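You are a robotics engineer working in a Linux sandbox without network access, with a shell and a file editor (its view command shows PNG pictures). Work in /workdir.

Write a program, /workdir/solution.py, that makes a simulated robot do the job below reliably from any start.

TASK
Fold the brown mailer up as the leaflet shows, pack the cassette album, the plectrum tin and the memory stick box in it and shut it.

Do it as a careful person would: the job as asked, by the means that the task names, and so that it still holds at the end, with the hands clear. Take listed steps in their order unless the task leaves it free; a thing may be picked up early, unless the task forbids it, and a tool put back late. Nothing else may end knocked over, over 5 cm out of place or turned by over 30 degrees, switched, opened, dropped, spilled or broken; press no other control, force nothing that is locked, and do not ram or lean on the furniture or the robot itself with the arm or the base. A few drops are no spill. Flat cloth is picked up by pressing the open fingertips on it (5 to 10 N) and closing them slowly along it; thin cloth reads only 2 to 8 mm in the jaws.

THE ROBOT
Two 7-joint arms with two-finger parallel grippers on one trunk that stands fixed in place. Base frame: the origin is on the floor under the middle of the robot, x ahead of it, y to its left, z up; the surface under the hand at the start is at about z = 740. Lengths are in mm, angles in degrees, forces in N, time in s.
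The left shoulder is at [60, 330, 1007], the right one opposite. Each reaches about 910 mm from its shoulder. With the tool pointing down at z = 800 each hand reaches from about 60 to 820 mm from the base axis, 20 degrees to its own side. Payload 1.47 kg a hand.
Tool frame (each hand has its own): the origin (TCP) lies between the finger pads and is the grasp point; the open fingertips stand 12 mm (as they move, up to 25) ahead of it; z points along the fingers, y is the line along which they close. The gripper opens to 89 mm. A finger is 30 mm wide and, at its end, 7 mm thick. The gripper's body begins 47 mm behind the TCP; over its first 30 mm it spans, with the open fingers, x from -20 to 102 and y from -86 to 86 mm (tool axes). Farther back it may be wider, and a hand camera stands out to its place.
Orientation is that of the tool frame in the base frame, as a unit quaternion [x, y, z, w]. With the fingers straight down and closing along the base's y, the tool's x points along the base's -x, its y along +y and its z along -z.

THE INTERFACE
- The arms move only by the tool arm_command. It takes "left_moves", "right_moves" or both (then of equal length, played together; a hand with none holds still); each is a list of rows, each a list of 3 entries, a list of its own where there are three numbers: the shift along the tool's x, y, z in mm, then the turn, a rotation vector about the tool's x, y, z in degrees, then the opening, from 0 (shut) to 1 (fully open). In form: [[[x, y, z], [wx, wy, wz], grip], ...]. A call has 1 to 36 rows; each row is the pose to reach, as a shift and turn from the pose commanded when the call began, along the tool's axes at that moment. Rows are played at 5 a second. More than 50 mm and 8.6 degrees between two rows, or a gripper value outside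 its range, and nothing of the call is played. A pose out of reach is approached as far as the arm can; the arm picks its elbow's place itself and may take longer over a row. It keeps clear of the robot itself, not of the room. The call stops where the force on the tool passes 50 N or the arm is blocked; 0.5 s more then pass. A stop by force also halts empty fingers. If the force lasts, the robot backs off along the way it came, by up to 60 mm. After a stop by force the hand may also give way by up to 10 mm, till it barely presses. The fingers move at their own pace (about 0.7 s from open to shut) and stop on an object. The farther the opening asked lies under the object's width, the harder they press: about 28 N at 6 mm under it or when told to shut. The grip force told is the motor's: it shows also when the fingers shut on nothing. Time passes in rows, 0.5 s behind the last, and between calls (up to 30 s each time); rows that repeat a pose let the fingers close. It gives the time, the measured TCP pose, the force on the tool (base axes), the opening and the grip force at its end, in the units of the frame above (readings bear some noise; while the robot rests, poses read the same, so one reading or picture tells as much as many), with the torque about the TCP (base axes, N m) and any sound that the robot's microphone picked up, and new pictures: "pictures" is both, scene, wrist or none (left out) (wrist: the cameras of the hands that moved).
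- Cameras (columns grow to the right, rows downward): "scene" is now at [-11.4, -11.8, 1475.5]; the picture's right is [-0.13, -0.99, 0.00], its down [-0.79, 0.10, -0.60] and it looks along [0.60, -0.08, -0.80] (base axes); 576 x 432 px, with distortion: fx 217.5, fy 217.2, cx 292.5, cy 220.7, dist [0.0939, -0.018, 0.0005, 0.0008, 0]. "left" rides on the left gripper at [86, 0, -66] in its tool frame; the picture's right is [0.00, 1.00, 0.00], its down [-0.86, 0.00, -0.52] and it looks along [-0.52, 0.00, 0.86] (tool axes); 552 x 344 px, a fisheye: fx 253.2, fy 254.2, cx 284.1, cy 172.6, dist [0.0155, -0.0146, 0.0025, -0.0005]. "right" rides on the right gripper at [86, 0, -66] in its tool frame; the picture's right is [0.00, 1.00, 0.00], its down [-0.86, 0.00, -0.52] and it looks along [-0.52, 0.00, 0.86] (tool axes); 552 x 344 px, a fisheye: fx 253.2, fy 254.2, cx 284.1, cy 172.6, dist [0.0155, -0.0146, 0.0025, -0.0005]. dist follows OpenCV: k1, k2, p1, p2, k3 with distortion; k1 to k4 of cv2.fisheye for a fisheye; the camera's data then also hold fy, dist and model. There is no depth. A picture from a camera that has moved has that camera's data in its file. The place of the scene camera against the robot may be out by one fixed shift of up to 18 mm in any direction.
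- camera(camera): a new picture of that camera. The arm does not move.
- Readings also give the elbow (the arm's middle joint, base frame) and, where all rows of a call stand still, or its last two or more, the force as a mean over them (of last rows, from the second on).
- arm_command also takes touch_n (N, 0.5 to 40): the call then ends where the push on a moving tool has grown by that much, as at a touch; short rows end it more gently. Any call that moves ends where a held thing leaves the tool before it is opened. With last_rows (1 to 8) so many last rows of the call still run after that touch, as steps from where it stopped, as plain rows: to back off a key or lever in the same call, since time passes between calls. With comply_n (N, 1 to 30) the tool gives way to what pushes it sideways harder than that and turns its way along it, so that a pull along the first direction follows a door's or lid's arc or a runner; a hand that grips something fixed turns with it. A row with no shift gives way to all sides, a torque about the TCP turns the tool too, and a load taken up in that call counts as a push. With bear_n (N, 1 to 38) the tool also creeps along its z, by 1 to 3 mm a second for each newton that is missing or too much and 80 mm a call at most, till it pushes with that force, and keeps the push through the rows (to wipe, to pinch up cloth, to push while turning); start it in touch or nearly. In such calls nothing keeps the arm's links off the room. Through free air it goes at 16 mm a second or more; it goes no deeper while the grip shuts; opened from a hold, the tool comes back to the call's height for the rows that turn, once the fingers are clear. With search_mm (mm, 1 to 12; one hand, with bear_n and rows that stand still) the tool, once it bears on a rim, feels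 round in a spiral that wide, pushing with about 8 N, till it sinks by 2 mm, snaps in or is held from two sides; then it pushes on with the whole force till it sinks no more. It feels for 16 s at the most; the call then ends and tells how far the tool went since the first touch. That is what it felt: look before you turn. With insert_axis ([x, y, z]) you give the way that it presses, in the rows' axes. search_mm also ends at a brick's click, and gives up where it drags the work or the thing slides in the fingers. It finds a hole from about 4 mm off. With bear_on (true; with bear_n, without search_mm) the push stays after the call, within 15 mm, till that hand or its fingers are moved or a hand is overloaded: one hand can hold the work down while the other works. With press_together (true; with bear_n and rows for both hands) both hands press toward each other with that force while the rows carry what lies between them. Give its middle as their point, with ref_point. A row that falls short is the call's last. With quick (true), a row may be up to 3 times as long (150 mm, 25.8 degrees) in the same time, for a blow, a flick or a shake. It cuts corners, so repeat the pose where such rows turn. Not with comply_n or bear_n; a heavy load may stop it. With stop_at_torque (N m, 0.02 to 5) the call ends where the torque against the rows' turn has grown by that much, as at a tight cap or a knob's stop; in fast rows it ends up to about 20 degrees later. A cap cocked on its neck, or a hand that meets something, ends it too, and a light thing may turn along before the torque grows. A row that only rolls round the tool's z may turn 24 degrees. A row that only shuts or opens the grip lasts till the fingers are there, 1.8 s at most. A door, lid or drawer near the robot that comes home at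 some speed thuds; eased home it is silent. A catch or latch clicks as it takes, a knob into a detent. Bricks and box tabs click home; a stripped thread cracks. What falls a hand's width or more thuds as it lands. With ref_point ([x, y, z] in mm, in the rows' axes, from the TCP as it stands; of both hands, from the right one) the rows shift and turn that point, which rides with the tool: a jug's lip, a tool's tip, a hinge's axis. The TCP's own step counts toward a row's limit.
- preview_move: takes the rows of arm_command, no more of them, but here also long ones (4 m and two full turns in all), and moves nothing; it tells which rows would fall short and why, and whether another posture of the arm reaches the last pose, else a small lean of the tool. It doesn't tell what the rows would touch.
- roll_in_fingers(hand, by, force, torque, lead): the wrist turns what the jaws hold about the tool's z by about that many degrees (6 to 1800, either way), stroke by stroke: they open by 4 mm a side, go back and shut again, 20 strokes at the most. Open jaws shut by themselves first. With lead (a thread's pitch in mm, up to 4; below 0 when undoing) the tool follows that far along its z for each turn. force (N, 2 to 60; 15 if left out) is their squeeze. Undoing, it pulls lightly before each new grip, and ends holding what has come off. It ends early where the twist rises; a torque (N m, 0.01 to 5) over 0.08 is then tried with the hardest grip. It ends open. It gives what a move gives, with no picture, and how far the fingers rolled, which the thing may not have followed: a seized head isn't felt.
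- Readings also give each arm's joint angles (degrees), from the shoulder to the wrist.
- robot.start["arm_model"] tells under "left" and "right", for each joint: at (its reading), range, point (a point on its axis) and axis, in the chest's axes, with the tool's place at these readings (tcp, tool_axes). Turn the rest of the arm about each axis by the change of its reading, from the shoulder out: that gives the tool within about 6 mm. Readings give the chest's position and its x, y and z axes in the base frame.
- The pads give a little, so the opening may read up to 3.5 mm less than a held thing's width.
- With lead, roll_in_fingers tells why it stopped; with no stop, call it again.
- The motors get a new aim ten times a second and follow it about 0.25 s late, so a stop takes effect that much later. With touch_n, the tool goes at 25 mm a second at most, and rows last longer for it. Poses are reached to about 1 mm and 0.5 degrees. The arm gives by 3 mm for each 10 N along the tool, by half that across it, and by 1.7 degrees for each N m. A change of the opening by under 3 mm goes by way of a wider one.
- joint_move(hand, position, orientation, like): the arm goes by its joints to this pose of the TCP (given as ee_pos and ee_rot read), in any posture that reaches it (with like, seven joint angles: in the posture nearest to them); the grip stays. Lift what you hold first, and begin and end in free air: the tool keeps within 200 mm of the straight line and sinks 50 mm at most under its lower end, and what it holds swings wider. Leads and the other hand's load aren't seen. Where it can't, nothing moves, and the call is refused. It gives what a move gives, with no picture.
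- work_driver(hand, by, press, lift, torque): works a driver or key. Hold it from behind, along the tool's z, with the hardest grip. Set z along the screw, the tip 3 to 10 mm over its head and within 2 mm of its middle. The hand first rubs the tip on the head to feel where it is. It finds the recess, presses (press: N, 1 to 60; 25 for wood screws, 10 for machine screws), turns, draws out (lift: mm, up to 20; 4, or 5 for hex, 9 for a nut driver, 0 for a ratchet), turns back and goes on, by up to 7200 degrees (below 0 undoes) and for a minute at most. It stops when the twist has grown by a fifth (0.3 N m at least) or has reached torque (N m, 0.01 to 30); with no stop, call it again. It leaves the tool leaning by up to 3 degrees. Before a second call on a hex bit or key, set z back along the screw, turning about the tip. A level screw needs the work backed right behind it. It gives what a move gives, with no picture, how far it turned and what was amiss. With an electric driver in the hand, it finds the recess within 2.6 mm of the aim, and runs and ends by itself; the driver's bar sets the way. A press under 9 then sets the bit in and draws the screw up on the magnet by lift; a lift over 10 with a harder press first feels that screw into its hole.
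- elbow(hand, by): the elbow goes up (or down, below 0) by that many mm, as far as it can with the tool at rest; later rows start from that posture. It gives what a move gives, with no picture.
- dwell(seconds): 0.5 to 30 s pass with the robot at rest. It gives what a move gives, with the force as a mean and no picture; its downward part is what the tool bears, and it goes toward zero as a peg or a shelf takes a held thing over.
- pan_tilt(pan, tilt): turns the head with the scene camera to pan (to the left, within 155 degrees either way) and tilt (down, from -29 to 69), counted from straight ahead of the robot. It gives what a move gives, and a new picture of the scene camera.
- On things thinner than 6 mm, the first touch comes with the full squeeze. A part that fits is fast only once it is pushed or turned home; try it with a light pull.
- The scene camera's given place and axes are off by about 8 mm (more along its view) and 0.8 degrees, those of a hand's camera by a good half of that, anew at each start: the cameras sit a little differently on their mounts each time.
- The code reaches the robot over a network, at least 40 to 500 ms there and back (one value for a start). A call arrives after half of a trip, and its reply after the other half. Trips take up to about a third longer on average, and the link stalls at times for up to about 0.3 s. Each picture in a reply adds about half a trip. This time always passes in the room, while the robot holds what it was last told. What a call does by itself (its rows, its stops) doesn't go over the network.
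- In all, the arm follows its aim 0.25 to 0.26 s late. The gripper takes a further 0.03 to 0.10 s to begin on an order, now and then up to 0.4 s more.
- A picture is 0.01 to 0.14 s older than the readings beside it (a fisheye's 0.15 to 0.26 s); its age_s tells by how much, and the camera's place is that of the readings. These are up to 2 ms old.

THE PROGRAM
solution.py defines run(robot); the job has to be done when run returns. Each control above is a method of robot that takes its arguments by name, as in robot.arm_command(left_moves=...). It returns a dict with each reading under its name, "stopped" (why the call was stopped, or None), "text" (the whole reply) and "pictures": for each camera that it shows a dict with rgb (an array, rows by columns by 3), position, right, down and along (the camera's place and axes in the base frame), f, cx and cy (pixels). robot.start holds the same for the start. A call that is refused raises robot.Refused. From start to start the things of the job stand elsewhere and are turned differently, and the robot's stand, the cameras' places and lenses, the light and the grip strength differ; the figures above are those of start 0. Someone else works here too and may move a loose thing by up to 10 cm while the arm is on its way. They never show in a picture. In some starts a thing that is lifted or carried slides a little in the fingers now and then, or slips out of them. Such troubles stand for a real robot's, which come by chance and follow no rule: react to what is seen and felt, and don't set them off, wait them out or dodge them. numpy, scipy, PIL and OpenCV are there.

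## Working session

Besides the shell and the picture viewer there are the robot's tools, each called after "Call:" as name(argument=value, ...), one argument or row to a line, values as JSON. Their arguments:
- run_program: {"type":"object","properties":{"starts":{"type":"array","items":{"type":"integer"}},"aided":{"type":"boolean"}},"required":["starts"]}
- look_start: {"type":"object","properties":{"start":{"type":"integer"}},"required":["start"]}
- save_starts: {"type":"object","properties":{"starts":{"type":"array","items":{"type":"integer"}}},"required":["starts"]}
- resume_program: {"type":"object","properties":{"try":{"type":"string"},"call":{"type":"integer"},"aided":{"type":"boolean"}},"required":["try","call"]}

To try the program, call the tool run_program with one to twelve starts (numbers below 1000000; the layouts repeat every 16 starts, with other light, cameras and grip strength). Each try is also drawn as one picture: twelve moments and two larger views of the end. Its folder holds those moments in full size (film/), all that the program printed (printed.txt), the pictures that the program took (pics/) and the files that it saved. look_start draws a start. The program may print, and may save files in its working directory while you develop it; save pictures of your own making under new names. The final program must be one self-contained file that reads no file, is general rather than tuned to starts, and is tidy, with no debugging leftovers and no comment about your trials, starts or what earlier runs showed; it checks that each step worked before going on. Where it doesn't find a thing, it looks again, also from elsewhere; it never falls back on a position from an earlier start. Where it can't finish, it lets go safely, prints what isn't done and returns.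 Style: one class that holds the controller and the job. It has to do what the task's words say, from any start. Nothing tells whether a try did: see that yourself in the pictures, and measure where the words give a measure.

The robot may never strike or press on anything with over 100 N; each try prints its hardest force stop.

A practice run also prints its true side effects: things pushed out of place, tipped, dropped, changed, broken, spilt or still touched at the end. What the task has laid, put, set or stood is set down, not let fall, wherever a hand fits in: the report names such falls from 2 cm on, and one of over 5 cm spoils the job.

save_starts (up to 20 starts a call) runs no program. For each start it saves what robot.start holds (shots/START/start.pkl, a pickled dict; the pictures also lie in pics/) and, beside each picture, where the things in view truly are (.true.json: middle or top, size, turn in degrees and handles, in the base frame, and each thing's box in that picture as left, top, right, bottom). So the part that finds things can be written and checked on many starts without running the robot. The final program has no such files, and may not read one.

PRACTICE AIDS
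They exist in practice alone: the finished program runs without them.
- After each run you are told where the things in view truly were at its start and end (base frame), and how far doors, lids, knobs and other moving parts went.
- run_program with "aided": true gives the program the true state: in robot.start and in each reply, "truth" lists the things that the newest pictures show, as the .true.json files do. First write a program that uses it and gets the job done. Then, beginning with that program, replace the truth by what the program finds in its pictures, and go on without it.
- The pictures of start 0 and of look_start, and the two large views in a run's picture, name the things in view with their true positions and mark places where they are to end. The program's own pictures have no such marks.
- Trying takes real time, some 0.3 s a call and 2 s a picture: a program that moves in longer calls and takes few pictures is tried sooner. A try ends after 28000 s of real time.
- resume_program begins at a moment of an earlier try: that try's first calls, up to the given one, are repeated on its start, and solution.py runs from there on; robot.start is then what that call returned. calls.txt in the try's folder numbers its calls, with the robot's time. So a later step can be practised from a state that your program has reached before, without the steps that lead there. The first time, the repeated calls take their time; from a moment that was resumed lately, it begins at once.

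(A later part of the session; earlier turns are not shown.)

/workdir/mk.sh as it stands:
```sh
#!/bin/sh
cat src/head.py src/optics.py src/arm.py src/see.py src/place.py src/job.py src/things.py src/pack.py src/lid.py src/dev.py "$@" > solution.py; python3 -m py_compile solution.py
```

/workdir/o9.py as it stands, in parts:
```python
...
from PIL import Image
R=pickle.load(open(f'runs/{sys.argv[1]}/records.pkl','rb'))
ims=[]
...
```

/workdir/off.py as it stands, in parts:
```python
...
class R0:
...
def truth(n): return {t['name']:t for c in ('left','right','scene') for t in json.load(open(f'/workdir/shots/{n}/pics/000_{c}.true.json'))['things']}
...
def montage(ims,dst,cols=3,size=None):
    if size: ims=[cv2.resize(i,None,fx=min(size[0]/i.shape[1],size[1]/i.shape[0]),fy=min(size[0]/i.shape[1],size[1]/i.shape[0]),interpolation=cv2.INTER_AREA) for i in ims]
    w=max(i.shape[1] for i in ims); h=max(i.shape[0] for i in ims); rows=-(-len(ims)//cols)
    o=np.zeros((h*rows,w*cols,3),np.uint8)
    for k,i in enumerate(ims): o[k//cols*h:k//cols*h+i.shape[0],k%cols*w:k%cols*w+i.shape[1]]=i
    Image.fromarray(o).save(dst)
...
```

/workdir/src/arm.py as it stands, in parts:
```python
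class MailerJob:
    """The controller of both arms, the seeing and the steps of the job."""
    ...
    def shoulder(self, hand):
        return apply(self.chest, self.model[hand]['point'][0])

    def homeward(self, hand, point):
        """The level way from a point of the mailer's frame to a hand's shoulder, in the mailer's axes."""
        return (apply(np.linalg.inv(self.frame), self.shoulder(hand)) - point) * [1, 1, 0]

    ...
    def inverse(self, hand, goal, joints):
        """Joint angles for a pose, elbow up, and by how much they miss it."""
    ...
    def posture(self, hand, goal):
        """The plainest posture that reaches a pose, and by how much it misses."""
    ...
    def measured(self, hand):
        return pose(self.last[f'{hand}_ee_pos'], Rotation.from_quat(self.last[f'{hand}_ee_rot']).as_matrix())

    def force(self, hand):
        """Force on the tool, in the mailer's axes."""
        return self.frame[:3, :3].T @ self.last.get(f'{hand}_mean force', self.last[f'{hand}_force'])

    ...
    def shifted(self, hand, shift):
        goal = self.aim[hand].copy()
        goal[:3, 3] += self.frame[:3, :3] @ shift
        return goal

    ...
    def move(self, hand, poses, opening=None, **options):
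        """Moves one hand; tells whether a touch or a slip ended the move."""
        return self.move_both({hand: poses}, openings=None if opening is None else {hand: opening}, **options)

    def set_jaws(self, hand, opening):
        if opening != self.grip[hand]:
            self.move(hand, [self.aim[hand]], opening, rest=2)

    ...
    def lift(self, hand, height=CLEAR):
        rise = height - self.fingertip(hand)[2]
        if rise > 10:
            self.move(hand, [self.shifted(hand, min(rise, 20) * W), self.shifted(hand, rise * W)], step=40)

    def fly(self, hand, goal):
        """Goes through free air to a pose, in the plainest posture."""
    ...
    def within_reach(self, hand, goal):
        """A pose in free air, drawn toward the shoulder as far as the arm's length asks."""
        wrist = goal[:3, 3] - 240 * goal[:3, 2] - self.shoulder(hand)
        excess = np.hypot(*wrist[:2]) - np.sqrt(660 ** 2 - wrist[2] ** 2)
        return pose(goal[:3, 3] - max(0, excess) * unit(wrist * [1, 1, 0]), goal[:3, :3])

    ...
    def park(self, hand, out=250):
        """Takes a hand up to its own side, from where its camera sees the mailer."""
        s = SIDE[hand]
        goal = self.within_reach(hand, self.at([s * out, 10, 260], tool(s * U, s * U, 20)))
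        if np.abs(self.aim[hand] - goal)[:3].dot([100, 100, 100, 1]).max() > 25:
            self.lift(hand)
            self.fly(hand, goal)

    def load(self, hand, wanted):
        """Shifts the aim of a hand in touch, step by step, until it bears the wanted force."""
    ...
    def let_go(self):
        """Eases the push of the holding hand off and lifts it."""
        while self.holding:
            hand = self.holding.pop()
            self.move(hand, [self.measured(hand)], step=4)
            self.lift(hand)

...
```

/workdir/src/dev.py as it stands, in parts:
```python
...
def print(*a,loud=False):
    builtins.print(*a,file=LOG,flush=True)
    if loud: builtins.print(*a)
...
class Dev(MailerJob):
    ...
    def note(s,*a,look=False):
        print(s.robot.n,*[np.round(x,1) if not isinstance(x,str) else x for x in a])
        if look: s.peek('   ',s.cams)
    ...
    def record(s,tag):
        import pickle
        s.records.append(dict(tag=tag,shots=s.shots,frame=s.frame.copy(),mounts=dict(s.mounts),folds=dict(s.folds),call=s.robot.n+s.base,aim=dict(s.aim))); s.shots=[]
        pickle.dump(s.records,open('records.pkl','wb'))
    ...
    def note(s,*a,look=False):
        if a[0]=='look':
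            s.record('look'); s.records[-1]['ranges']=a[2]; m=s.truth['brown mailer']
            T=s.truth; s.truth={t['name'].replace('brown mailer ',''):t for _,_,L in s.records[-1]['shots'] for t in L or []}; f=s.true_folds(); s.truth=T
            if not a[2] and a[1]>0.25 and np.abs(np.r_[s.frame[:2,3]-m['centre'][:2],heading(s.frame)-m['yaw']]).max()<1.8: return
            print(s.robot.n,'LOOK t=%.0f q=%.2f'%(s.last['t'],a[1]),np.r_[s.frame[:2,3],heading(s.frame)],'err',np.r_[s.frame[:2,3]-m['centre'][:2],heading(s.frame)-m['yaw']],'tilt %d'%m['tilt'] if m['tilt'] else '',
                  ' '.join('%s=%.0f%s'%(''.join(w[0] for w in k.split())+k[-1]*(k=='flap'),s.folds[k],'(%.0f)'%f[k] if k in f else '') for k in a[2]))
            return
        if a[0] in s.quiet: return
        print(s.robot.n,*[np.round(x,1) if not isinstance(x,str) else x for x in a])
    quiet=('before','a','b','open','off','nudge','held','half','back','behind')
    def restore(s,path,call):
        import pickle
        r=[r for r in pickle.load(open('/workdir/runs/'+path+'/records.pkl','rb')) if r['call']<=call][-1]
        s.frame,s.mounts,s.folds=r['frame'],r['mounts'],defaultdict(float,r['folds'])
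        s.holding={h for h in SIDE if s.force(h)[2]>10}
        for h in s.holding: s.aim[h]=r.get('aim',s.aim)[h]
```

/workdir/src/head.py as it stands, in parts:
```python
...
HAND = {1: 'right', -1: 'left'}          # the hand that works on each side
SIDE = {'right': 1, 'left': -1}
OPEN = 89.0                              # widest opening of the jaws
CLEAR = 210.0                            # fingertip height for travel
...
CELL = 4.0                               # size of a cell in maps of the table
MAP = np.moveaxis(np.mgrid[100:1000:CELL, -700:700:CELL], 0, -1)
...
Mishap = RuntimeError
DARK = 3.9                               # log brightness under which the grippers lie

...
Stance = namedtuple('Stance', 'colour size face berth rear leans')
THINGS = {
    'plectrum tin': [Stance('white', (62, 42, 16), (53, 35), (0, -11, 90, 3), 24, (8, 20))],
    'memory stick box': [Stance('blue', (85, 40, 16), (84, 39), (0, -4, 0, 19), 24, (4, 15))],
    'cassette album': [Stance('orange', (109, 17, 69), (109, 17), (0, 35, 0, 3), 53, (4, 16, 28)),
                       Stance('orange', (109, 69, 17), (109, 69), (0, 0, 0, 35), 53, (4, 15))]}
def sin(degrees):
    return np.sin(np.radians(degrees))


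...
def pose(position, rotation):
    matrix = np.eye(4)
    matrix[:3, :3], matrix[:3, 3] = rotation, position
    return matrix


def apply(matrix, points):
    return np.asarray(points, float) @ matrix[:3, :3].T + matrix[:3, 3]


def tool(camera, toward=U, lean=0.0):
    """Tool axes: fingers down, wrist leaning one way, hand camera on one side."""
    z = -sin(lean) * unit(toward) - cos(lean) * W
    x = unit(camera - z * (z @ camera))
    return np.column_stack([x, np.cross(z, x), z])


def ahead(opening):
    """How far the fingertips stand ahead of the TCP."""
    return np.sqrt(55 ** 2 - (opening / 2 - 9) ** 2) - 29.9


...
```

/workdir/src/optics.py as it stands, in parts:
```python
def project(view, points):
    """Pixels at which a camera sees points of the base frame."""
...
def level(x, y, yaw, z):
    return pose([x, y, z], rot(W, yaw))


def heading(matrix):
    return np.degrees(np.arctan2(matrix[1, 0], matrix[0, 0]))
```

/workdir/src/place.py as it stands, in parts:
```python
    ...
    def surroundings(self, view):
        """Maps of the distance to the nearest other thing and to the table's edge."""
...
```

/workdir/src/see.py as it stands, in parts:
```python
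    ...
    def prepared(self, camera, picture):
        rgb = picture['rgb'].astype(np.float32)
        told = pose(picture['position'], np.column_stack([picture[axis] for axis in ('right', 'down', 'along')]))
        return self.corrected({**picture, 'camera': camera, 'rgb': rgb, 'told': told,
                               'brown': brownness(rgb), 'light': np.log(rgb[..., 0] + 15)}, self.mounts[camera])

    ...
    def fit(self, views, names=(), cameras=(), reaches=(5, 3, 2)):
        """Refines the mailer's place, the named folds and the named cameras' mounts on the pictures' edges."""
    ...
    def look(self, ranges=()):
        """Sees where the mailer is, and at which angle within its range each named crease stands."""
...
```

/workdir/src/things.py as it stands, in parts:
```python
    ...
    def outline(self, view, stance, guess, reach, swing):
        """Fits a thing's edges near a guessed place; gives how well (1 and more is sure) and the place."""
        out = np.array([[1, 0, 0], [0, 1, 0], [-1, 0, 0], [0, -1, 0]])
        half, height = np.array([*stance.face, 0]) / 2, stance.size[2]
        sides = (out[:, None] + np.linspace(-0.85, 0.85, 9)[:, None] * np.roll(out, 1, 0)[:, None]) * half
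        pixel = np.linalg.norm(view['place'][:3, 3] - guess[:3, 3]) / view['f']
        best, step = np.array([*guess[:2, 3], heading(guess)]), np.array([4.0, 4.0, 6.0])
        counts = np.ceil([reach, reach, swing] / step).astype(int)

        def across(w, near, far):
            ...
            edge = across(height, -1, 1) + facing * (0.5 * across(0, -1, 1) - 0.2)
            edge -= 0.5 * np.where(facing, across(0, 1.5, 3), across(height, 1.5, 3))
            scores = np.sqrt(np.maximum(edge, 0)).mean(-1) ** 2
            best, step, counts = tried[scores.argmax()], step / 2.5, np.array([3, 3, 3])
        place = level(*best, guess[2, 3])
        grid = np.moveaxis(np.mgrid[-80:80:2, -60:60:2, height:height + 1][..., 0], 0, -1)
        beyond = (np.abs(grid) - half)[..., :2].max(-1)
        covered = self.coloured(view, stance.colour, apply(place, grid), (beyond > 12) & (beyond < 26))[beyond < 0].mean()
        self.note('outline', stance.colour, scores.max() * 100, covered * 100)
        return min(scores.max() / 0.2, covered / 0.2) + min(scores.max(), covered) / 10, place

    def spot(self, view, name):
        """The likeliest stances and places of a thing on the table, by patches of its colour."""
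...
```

```bash
cd /workdir; python3 - <<'E'
p='/workdir/src/things.py'; s=open(p).read()
s=s.replace("        return min(scores.max() / 0.2, covered / 0.2) + min(scores.max(), covered) / 10, place","        return scores.max() * min(1, covered / 0.3), place")
s=s.replace("gives how well (1 and more is sure) and the place","gives how well, and the place")
s=s.replace("        self.note('outline', stance.colour, scores.max() * 100, covered * 100)\n","        self.note('outline', view['camera'], stance, scores.max(), covered, place)\n")
open(p,'w').write(s)
p='/workdir/src/head.py'; s=open(p).read()
s=s.replace("DARK = 3.9 ","SURE = 0.28                              # the least quality of a thing's outline that is believed\nDARK = 3.9 ")
open(p,'w').write(s)
p='/workdir/src/dev.py'; s=open(p).read()
s=s.replace("        if a[0] in s.quiet: return\n","""        if a[0]=='outline':
            t=[t for k,t in s.truth.items() if k in THINGS and THINGS[k][0].colour==a[2].colour]; P=a[5]
            if a[1]!='scene' or a[3]*a[4]>0.15:
                print(s.robot.n,'  seen',a[1],a[2].colour,a[2].size[2],'%d/%d'%(100*a[3],100*a[4]),(np.linalg.inv(s.frame)@P)[:3,3],*[('err',np.r_[P[:3,3]+a[2].size[2]/2*W-t[0]['centre'],(heading(P)-t[0]['yaw']+90)%180-90].round(1).tolist(),t[0]['tilt'])] if t else '')
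            if a[1]!='scene': s.record('outline'); s.records[-1]['fit']=(tuple(a[2]),P)
            return
        if a[0] in s.quiet: return
""")
open(p,'w').write(s)
E
cat > src/pack.py <<'E'

    # --------------------------------------------------------------- packing

    def plan_grasp(self, stance, place, room):
        """The hand, its pose in the thing's own frame, and the thing's pose in the box that suit best."""
        u, v, turn, w = stance.berth
        options = []
        for hand, lean, end in product(SIDE, stance.leans, (1, -1)):
            axes = tool(end * U, -end * U, lean)
            depth = min(stance.size[2] - 3, 20) - 15 * sin(lean)
            grasp = pose((stance.size[2] - depth) * W - ahead(stance.size[1]) * axes[:, 2], axes)
            pick = place @ grasp
            span = np.linalg.norm(pick[:3, 3] + 60 * W - 240 * pick[:3, 2] - self.shoulder(hand))
            if not 200 < span < 720:
                continue
            joints, miss = self.posture(hand, pick)
            camera = apply(pick, [100, 0, -50])
            cell = np.clip(np.round((camera[:2] - MAP[0, 0]) / CELL), 0, np.array(room.shape) - 1).astype(int)
            near_box = np.all(np.abs(apply(np.linalg.inv(self.frame), camera) - [0, 90, 0]) < [115, 190, 170])
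            cost = (30 * miss + lean + max(0, span - 650) + max(0, 330 - span) + max(0, 35 - room[tuple(cell)]) * 2
                    + 150 * near_box + np.linalg.norm(self.homeward(hand, [0, 0, 0]) * 0) + abs(joints[2]) / 2)
            for half in (0, 180):
                berth = self.frame @ level(u, v, turn + half, w)
                there, miss = self.inverse(hand, berth @ grasp, joints)
                swing = abs((heading(berth) - heading(place) + 180) % 360 - 180)
                strain = sum(np.maximum(0, 25 - np.abs(q[:, None] - self.model[hand]['range'])).sum()
                             for q in (joints, there))
                options.append((cost + 30 * miss + swing / 5 + 3 * max(0, swing - 140) + strain, hand, grasp, berth))
        if not options or min(option[0] for option in options) > 400:
            raise Mishap('a thing lies out of reach')
        self.note('grasp', *[x for o in sorted(options, key=lambda option: option[0])[:2] for x in (o[0], o[1], o[2][2, 0] * 60)])
        return min(options, key=lambda option: option[0])[1:]

    def hover(self, hand, goal, opening):
        """Brings a hand to a pose over a thing, by the air unless it is nearly there."""
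        if np.abs(self.aim[hand] - goal)[:3].dot([200, 200, 200, 1]).max() > 130:
            self.park(HAND[-SIDE[hand]])
            self.lift(hand)
            self.fly(hand, self.within_reach(hand, pose([*goal[:2, 3], self.frame[2, 3] + CLEAR + 25], goal[:3, :3])))
        self.move(hand, [goal], opening, step=20, rest=2)

    def candidates(self, name, room):
        """Stances and places in which a thing may lie on the table, as seen from several sides."""
        for out, camera in ((400, 'scene'), (250, 'scene'), (400, 'right'), (400, 'left')):
            for hand in SIDE:
                self.park(hand, out)
            view = self.view(camera)
            if camera == 'scene':
                room[:] = self.surroundings(view)[0]
            yield from self.spot(view, name)

    def home_in(self, name, stance, place, room, rises):
        """Comes down over a thing, looking at it on the way; gives its stance and place and the grasp."""
        for rise in rises:
            hand, grasp, berth = self.plan_grasp(stance, place, room)
            for _ in range(3):
                goal = pose(rise * W, np.eye(3)) @ place @ grasp
                self.hover(hand, self.within_reach(hand, goal) if rise > 100 else goal, min(stance.size[1] + 24, OPEN))
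                view, before = self.view(hand), place
                fits = [(*self.outline(view, each, place, rise / 3, rise / 3), each) for each in THINGS[name]]
                quality, place, seen = max(fits, key=lambda fit: fit[0])
                if quality < SURE:
                    raise Mishap(f'the {name} is not where it was seen')
                if seen is not stance and rise < 100:
                    raise Mishap(f'the {name} has turned over')
                stance = seen
                if rise > 100 or np.linalg.norm(place[:3, 3] - before[:3, 3]) < 6:
                    break
        return stance, place, hand, grasp, berth

    def pick(self, hand, stance, goal):
        """Goes down round a thing and closes the fingers on it."""
        width = stance.size[1]
        self.move(hand, [pose(goal[:3, 3] + 28 * W, goal[:3, :3])], step=10)
        if self.move(hand, [goal], step=4, rest=2, touch_n=6):
            raise Mishap('the fingers came down on something')
        self.set_jaws(hand, width - 9)
        self.note('picked', self.last[f'{hand}_opening'], self.last[f'{hand}_grasp_force'], self.force(hand))
        if not -4.5 < self.last[f'{hand}_opening'] - width < 2.5:
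            raise Mishap('the fingers did not close on the thing')

    def carry(self, hand, stance, poses):
        """Moves a held thing; where it slips out, that is a mishap."""
        if self.move(hand, poses, step=22, rest=1) or self.last[f'{hand}_opening'] < stance.size[1] - 5:
            raise Mishap('the thing slipped out of the fingers')

    def set_down(self, hand, stance, goal):
        """Lowers a held thing until it stands and lets go; tells whether it came as far down as it should."""
        touched = self.move(hand, [pose(goal[:3, 3] + 14 * W, goal[:3, :3])], step=5, touch_n=4)
        touched = touched or self.move(hand, [pose(goal[:3, 3] - 22 * W, goal[:3, :3])], step=1.5, touch_n=3)
        short = self.measured(hand)[2, 3] - goal[2, 3]
        self.note('down', touched, short, self.force(hand), self.last[f'{hand}_opening'], self.last['stopped'] or '')
        if self.last[f'{hand}_opening'] < stance.size[1] - 5:
            raise Mishap('the thing slipped out of the fingers')
        if short > 15:
            return False
        self.set_jaws(hand, stance.size[1] + 8)
        self.move(hand, [self.shifted(hand, 30 * W)], step=6)
        return True

    def fetch(self, name):
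        """Finds a thing on the table, carries it round the lid and sets it down in the box."""
        room = np.zeros(MAP.shape[:2])
        for stance, place in self.candidates(name, room):
            try:
                stance, place, hand, grasp, berth = self.home_in(name, stance, place, room, (130, 55))
                break
            except Mishap as mishap:
                print(f'looking for the {name}: {mishap}')
        else:
            raise Mishap(f'the {name} was not found')
        self.pick(hand, stance, place @ grasp)
        ends = [place @ grasp, berth @ grasp]
        high = [pose(end[:3, 3] + (self.frame[2, 3] + 105 - thing[2, 3]) * W, end[:3, :3])
                for end, thing in zip(ends, (place, berth))]
        side = np.sign(apply(np.linalg.inv(self.frame), place[:3, 3])[0])
        beside = pose(high[1][:3, 3] + self.frame[:3, :3] @ [side * 185, -stance.berth[1] - 10, 0], high[1][:3, :3])
        self.carry(hand, stance, [high[0], beside])
        self.inhand(hand, name, stance, grasp)
        self.carry(hand, stance, [pose(beside[:3, 3] + self.frame[:3, 1] * (stance.berth[1] + 10) - self.frame[:3, 0] * side * 100, beside[:3, :3]), high[1]])
        self.inhand(hand, name, stance, grasp)
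        if not self.set_down(hand, stance, ends[1]):
            raise Mishap('blocked')
        self.lift(hand, 120)
        self.move(hand, [self.aim[hand]], OPEN, rest=2)
        self.outline(self.view(hand), stance, berth, 20, 18)

    def inhand(self, hand, name, stance, grasp):
        view = self.view(hand)
        expected = self.measured(hand) @ np.linalg.inv(grasp)
        t = self.truth[name]
        self.note('inhand', apply(np.linalg.inv(expected), t['centre']) - stance.size[2] / 2 * W, t['tilt'], self.last[f'{hand}_opening'])
        self.outline(view, stance, level(*expected[:2, 3], heading(expected), expected[2, 3]), 20, 6)
E
cat > x8.py <<'E'
def run(robot):
    j=Dev(robot)
    src=('074_start12',396) if robot.start['t']>880 and robot.start['t']<890 else ('065_start0',358)
    j.restore(*src); j.base=src[1]
    try:
        j.let_go(); j.look()
        for name in THINGS: j.fetch(name)
        j.look()
    except Mishap as e: print(j.robot.n,e,loud=True)
E
./mk.sh x8.py; tail -2 runs/065_start0/calls.txt; tail -2 runs/074_start12/calls.txt; python3 -c "
import pickle;print(pickle.load(open('shots/0/start.pkl','rb'))['arm_model']['left']['range'])"
```

```text
357 843.2 s camera
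358 843.5 s camera
395 885.3 s camera
396 885.7 s camera
[[-175.0, 175.0], [-116.0, 118.0], [-175.0, 175.0], [-3.0, 181.0], [-175.0, 175.0], [-95.0, 178.0], [-175.0, 175.0]]
```

Call:
resume_program(
  try="074_start12",
  call=396,
  aided=true,
)

```text
start 12: the program crashed; ended at 928 s after 21 calls; force stops 0; side effects: order tin is still touched; picture: runs/076_start12/film.png
truly, at the start (base frame, mm): brown mailer middle [332.0, 104.0, 741.0], turned -117.0 degrees; cassette album middle [564.0, 294.0, 774.0], turned -25.0 degrees; brown mailer inside top [336.0, 102.0, 743.0], turned -117.0 degrees; plectrum tin middle [643.0, -117.0, 748.0], turned -170.0 degrees; memory stick box middle [540.0, -175.0, 748.0], turned 179.0 degrees; yellow-dot piano key middle [489.0, -348.0, 748.0], turned -90.0 degrees; black piano key middle [510.0, -403.0, 753.0], turned -92.0 degrees; purple-dot piano key middle [489.0, -451.0, 748.0], turned -88.0 degrees; black piano key middle [510.0, -507.0, 753.0], turned -91.0 degrees; black piano key middle [340.0, -392.0, 753.0], turned -89.0 degrees; brown mailer left inner wall middle [425.0, 289.0, 741.0], turned to 0.0 degrees (shut 90.0, open 0.0); brown mailer left wall top middle [407.0, 253.0, 741.0], turned to 0.0 degrees (shut 90.0, open 0.0); green-dot piano key middle [319.0, -341.0, 748.0], turned -88.0 degrees; brown mailer left outer wall middle [389.0, 216.0, 741.0], turned to -0.0 degrees (shut 90.0, open 0.0); brown mailer left back ear middle [464.0, 161.0, 741.0], turned to 0.0 degrees (shut 90.0, open 0.0); red-dot piano key middle [319.0, -447.0, 748.0], turned -92.0 degrees
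truly, at the end (base frame, mm): brown mailer middle [372.0, 51.0, 741.0], turned -91.0 degrees; cassette album middle [564.0, 294.0, 774.0], turned -25.0 degrees; brown mailer inside top [376.0, 51.0, 743.0], turned -91.0 degrees; plectrum tin middle [362.0, 51.0, 751.0], turned 179.0 degrees; memory stick box middle [540.0, -175.0, 748.0], turned 179.0 degrees; brown mailer front wall middle [311.0, 52.0, 778.0], turned to 83.3 degrees (shut 90.0, open 0.0); brown mailer back wall middle [433.0, 49.0, 779.0], turned to 83.2 degrees (shut 90.0, open 0.0); brown mailer left inner wall middle [373.0, 132.0, 781.0], turned to 99.1 degrees (shut 90.0, open 0.0); brown mailer right inner wall middle [370.0, -31.0, 781.0], turned to 99.5 degrees (shut 90.0, open 0.0); brown mailer left front ear middle [338.0, 137.0, 780.0], turned to 89.5 degrees (shut 90.0, open 0.0); brown mailer right front ear middle [334.0, -34.0, 780.0], turned to 89.5 degrees (shut 90.0, open 0.0); brown mailer left outer wall middle [373.0, 139.0, 779.0], turned to 89.6 degrees (shut 90.0, open 0.0); brown mailer right outer wall middle [370.0, -38.0, 779.0], turned to 89.6 degrees (shut 90.0, open 0.0); brown mailer left wall top middle [373.0, 136.0, 817.0], turned to 80.2 degrees (shut 90.0, open 0.0); brown mailer right wall top middle [370.0, -35.0, 817.0], turned to 79.9 degrees (shut 90.0, open 0.0); brown mailer left back ear middle [409.0, 135.0, 780.0], turned to 89.5 degrees (shut 90.0, open 0.0)
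truly, parts that move: brown mailer left inner wall turns from 90 (shut) to 0 (open) degrees: 0 at the start, 0 to 121.6 on the way, 99.1 at the end; brown mailer left wall top turns from 90 (shut) to 0 (open) degrees: 0 at the start, 0 to 81.3 on the way, 80.2 at the end; brown mailer left outer wall turns from 90 (shut) to 0 (open) degrees: -0 at the start, -0 to 90.4 on the way, 89.6 at the end; brown mailer left back ear turns from 90 (shut) to 0 (open) degrees: 0 at the start, 0 to 90.8 on the way, 89.5 at the end; brown mailer right outer wall turns from 90 (shut) to 0 (open) degrees: -0.1 at the start, -0.2 to 90.4 on the way, 89.6 at the end; brown mailer right wall top turns from 90 (shut) to 0 (open) degrees: 1.2 at the start, 0.2 to 80.9 on the way, 79.9 at the end; brown mailer right inner wall turns from 90 (shut) to 0 (open) degrees: -0.1 at the start, -0.1 to 121.8 on the way, 99.5 at the end; brown mailer right front ear turns from 90 (shut) to 0 (open) degrees: 78.2 at the start, 78.1 to 90 on the way, 89.5 at the end
Traceback (most recent call last):
  File "solution.py", line 1379, in run
    for name in THINGS: j.fetch(name)
                        ~~~~~~~^^^^^^
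  File "solution.py", line 1186, in fetch
    if not self.set_down(hand, stance, ends[1]):
           ~~~~~~~~~~~~~^^^^^^^^^^^^^^^^^^^^^^^
  File "solution.py", line 1156, in set_down
    self.note('down', touched, short, self.force(hand), self.last[f'{hand}_opening'], self.last['stopped'] or '')
    ~~~~~~~~~^^^^^^^^^^^^^^^^^^^^^^^^^^^^^^^^^^^^^^^^^^^^^^^^^^^^^^^^^^^^^^^^^^^^^^^^^^^^^^^^^^^^^^^^^^^^^^^^^^^^
  File "solution.py", line 1365, in note
    print(s.robot.n,*[np.round(x,1) if not isinstance(x,str) else x for x in a])
                      ~~~~~~~~^^^^^
numpy._core._exceptions._UFuncOutputCastingError: Cannot cast ufunc 'multiply' output from dtype('float64') to dtype('bool') with casting rule 'same_kind'
```

```bash
cd /workdir; cat runs/076_start12/log.txt
```

```text
6   seen scene white 16 58/59 [168.4 275.6   0. ] ('err', [-0.3, -8.3, -0.3, -10.6], 0)
6 grasp 8.4 right 8.4 39.9 right 8.4
10   seen right white 16 67/57 [162. 275.   0.] ('err', [-0.7, -1.9, -0.3, 0.8], 0)
10 grasp 10.7 right 8.4 63.7 right 20.5
12   seen right white 16 46/48 [161.1 274.1   0. ] ('err', [-1.6, -1.0, -0.3, -1.1], 0)
15 picked 42.0 18.5 [0.2 0.  0. ]
17 inhand [-0.9  0.3  0.5] 0 42.0
17   seen right white 16 49/48 [186.1 -12.2 105.7] ('err', [-5.5, 0.7, -0.5, -1.4], 0)
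19 inhand [-0.6  0.6  0.9] 0 42.0
19   seen right white 16 46/72 [  0.2 -15.3 103.3] ('err', [-4.6, 0.6, -0.9, -1.4], 0)
```

```bash
cd /workdir; sed -i "s/self.note('down', touched, short/self.note('down', 1 * touched, short/; s/, self.last\['stopped'\] or '')/)/" src/pack.py; ./mk.sh x8.py
```

```text
(no output)
```

Call:
resume_program(
  try="074_start12",
  call=396,
  aided=true,
)

```text
start 12: the program ran to its end; ended at 1048 s after 81 calls; force stops 0; side effects: none; picture: runs/077_start12/film.png
truly, at the start (base frame, mm): brown mailer middle [332.0, 104.0, 741.0], turned -117.0 degrees; cassette album middle [564.0, 294.0, 774.0], turned -25.0 degrees; brown mailer inside top [336.0, 102.0, 743.0], turned -117.0 degrees; plectrum tin middle [643.0, -117.0, 748.0], turned -170.0 degrees; memory stick box middle [540.0, -175.0, 748.0], turned 179.0 degrees; yellow-dot piano key middle [489.0, -348.0, 748.0], turned -90.0 degrees; black piano key middle [510.0, -403.0, 753.0], turned -92.0 degrees; purple-dot piano key middle [489.0, -451.0, 748.0], turned -88.0 degrees; black piano key middle [510.0, -507.0, 753.0], turned -91.0 degrees; black piano key middle [340.0, -392.0, 753.0], turned -89.0 degrees; brown mailer left inner wall middle [425.0, 289.0, 741.0], turned to 0.0 degrees (shut 90.0, open 0.0); brown mailer left wall top middle [407.0, 253.0, 741.0], turned to 0.0 degrees (shut 90.0, open 0.0); green-dot piano key middle [319.0, -341.0, 748.0], turned -88.0 degrees; brown mailer left outer wall middle [389.0, 216.0, 741.0], turned to -0.0 degrees (shut 90.0, open 0.0); brown mailer left back ear middle [464.0, 161.0, 741.0], turned to 0.0 degrees (shut 90.0, open 0.0); red-dot piano key middle [319.0, -447.0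, 748.0], turned -92.0 degrees
truly, at the end (base frame, mm): brown mailer middle [373.0, 51.0, 741.0], turned -91.0 degrees; cassette album middle [408.0, 51.0, 777.0], turned -91.0 degrees; brown mailer inside top [377.0, 51.0, 743.0], turned -91.0 degrees; plectrum tin middle [363.0, 51.0, 751.0], turned 179.0 degrees; memory stick box middle [369.0, 52.0, 767.0], turned -91.0 degrees; brown mailer left wall top middle [375.0, 136.0, 817.0], turned to 80.2 degrees (shut 90.0, open 0.0); brown mailer right wall top middle [371.0, -35.0, 817.0], turned to 79.9 degrees (shut 90.0, open 0.0); brown mailer left lid wing middle [495.0, 125.0, 843.0], turned to 89.8 degrees (shut 90.0, open 0.0); brown mailer right lid wing middle [492.0, -26.0, 843.0], turned to 94.7 degrees (shut 90.0, open 0.0); brown mailer left outer wall middle [375.0, 139.0, 779.0], turned to 89.6 degrees (shut 90.0, open 0.0); brown mailer right outer wall middle [371.0, -38.0, 779.0], turned to 89.6 degrees (shut 90.0, open 0.0); brown mailer left back ear middle [410.0, 135.0, 780.0], turned to 89.5 degrees (shut 90.0, open 0.0); brown mailer right back ear middle [407.0, -35.0, 780.0], turned to 89.5 degrees (shut 90.0, open 0.0); brown mailer left inner wall middle [375.0, 132.0, 781.0], turned to 99.2 degrees (shut 90.0, open 0.0); brown mailer right inner wall middle [371.0, -31.0, 781.0], turned to 99.5 degrees (shut 90.0, open 0.0); brown mailer left front ear middle [339.0, 136.0, 780.0], turned to 89.5 degrees (shut 90.0, open 0.0)
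truly, parts that move: brown mailer left inner wall turns from 90 (shut) to 0 (open) degrees: 0 at the start, 0 to 99.2 on the way, 99.2 at the end; brown mailer left wall top turns from 90 (shut) to 0 (open) degrees: 0 at the start, 0 to 80.2 on the way, 80.2 at the end; brown mailer left outer wall turns from 90 (shut) to 0 (open) degrees: -0 at the start, -0 to 89.6 on the way, 89.6 at the end; brown mailer left back ear turns from 90 (shut) to 0 (open) degrees: 0 at the start, 0 to 89.5 on the way, 89.5 at the end; brown mailer right wall top turns from 90 (shut) to 0 (open) degrees: 79.9 at the start, 79.9 to 79.9 on the way, 79.9 at the end; brown mailer right lid wing turns from 90 (shut) to 0 (open) degrees: 94.7 at the start, 94.7 to 94.7 on the way, 94.7 at the end; brown mailer left lid wing turns from 90 (shut) to 0 (open) degrees: 89.8 at the start, 89.8 to 89.8 on the way, 89.8 at the end; brown mailer right outer wall turns from 90 (shut) to 0 (open) degrees: 89.6 at the start, 89.6 to 89.6 on the way, 89.6 at the end
```

```bash
cd /workdir; cat runs/077_start12/log.txt
```

```text
6   seen scene white 16 58/58 [168.4 276.6   0. ] ('err', [0.6, -8.2, -0.3, -16.0], 0)
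6 grasp 9.1 right 8.4 21.5 right 8.4
10   seen right white 16 65/57 [160.7 274.8   0. ] ('err', [-1.0, -0.5, -0.3, 0.6], 0)
10 grasp 11.9 right 8.4 66.9 right 20.5
12   seen right white 16 47/45 [161.7 273.4   0. ] ('err', [-2.3, -1.5, -0.3, -0.0], 0)
15 picked 41.9 22.7 [-0.1  0.3  0.2]
17 inhand [-0.9  0.3  0. ] 0 41.9
17   seen right white 16 46/48 [185.5 -11.9 106.2] ('err', [-4.3, 0.3, -0.0, -1.9], 0)
19 inhand [-0.5  0.7  0.4] 0 41.9
19   seen right white 16 45/74 [ -0.7 -14.8 103.8] ('err', [-4.2, 0.5, -0.4, -1.4], 0)
21 down 1 0.1 [-0.5 -0.6 -0.3] 41.9
26   seen right white 16 61/60 [ -4.8 -11.4   3. ] ('err', [-1.7, 4.5, -0.3, -0.4], 0)
30   seen scene blue 16 75/83 [221.3 174.1   0. ] ('err', [-0.3, -0.4, -0.3, 1.0], 0)
30 grasp 24.7 right 4.2 25.3 right 4.2
34   seen right blue 16 54/58 [220.6 174.8   0. ] ('err', [0.4, 0.3, -0.3, 0.1], 0)
34 grasp 24.9 right 4.2 25.1 right 4.2
36   seen right blue 16 51/53 [220.6 174.8   0. ] ('err', [0.4, 0.3, -0.3, 0.7], 0)
39 picked 39.7 22.1 [-0.1  0.1  1.5]
41 inhand [ 0.3  0.3 -0.7] 0 39.3
41   seen right blue 16 65/65 [184.9 -11.  105. ] ('err', [-0.3, 0.9, 0.7, 0.2], 0)
43 inhand [ 0.6 -0.2 -0.6] 0 39.3
43   seen right blue 16 51/79 [ -0.4  -5.  104.9] ('err', [-0.4, 0.9, 0.6, -0.3], 0)
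45 down 1 1.1 [-0.5  0.1  1.3] 39.3
50   seen right blue 16 62/86 [-2.2 -3.8 19. ] ('err', [-0.2, 0.7, -0.3, -0.1], 0)
54   seen scene orange 69 77/74 [-249.   187.8    0. ] ('err', [1.9, 0.4, 0.2, -1.7], 0)
54   seen scene orange 17 56/39 [-254.3  202.9    0. ] ('err', [17.1, 5.3, -25.8, -20.4], 0)
54 grasp 26.3 left 4.2 26.3 left 4.2
58   seen left orange 69 68/59 [-248.   185.4    0. ] ('err', [-0.5, -0.6, 0.2, 0.3], 0)
58   seen left orange 17 15/15 [-268.8  195.9    0. ] ('err', [10.5, 20.0, -25.8, -0.9], 0)
58 grasp 28.7 left 4.2 31.4 left 4.2
62   seen left orange 69 75/84 [-248.4  186.6    0. ] ('err', [0.7, -0.2, 0.2, 0.3], 0)
62   seen left orange 17 16/27 [-267.8  200.1    0. ] ('err', [14.7, 18.9, -25.8, 0.3], 0)
65 picked 17.1 17.7 [-0.1  0.1  0. ]
67 inhand [0.2 0.3 0.7] 1 17.0
67   seen left orange 69 62/68 [-185.    -9.4  106.1] ('err', [1.1, -1.4, -0.7, -0.5], 1)
69 inhand [0.6 0.7 1.6] 1 17.0
69   seen left orange 69 59/71 [ -2.3  36.6 104.2] ('err', [1.2, -1.3, -1.6, -0.9], 1)
71 down 1 -0.8 [-0.6  0.3  0.4] 17.0
76   seen left orange 69 75/70 [-0.4 36.4  3. ] ('err', [0.0, -1.1, 0.2, -0.5], 0)
```

```bash
cd /workdir; cat > o13.py <<'E'
from off import *
ims=[]; j=MailerJob(R0(0))
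for r in pickle.load(open(f'runs/{sys.argv[1]}/records.pkl','rb')):
    if r['tag']=='outline' and r['shots'] and (len(sys.argv)<3 or str(r['call']) in sys.argv[2:]):
        j.mounts=r['mounts']; c,p,_=r['shots'][-1]; v=j.prepared(c,p); st=Stance(*r['fit'][0]); im=np.array(p['rgb'])
        q=project(v,apply(r['fit'][1],[(a*st.face[0]/2,b*st.face[1]/2,st.size[2]) for a,b in ((1,1),(1,-1),(-1,-1),(-1,1))]))
        cv2.polylines(im,[np.int32(q*4)],True,(0,255,0),1,cv2.LINE_AA,2); cv2.putText(im,str(r['call']),(130,20),0,0.6,(255,255,0)); ims.append(im[:,120:440])
montage(ims,'v/a.png',5,(280,300))
E
python3 o13.py 077_start12
```

```text
(no output)
```

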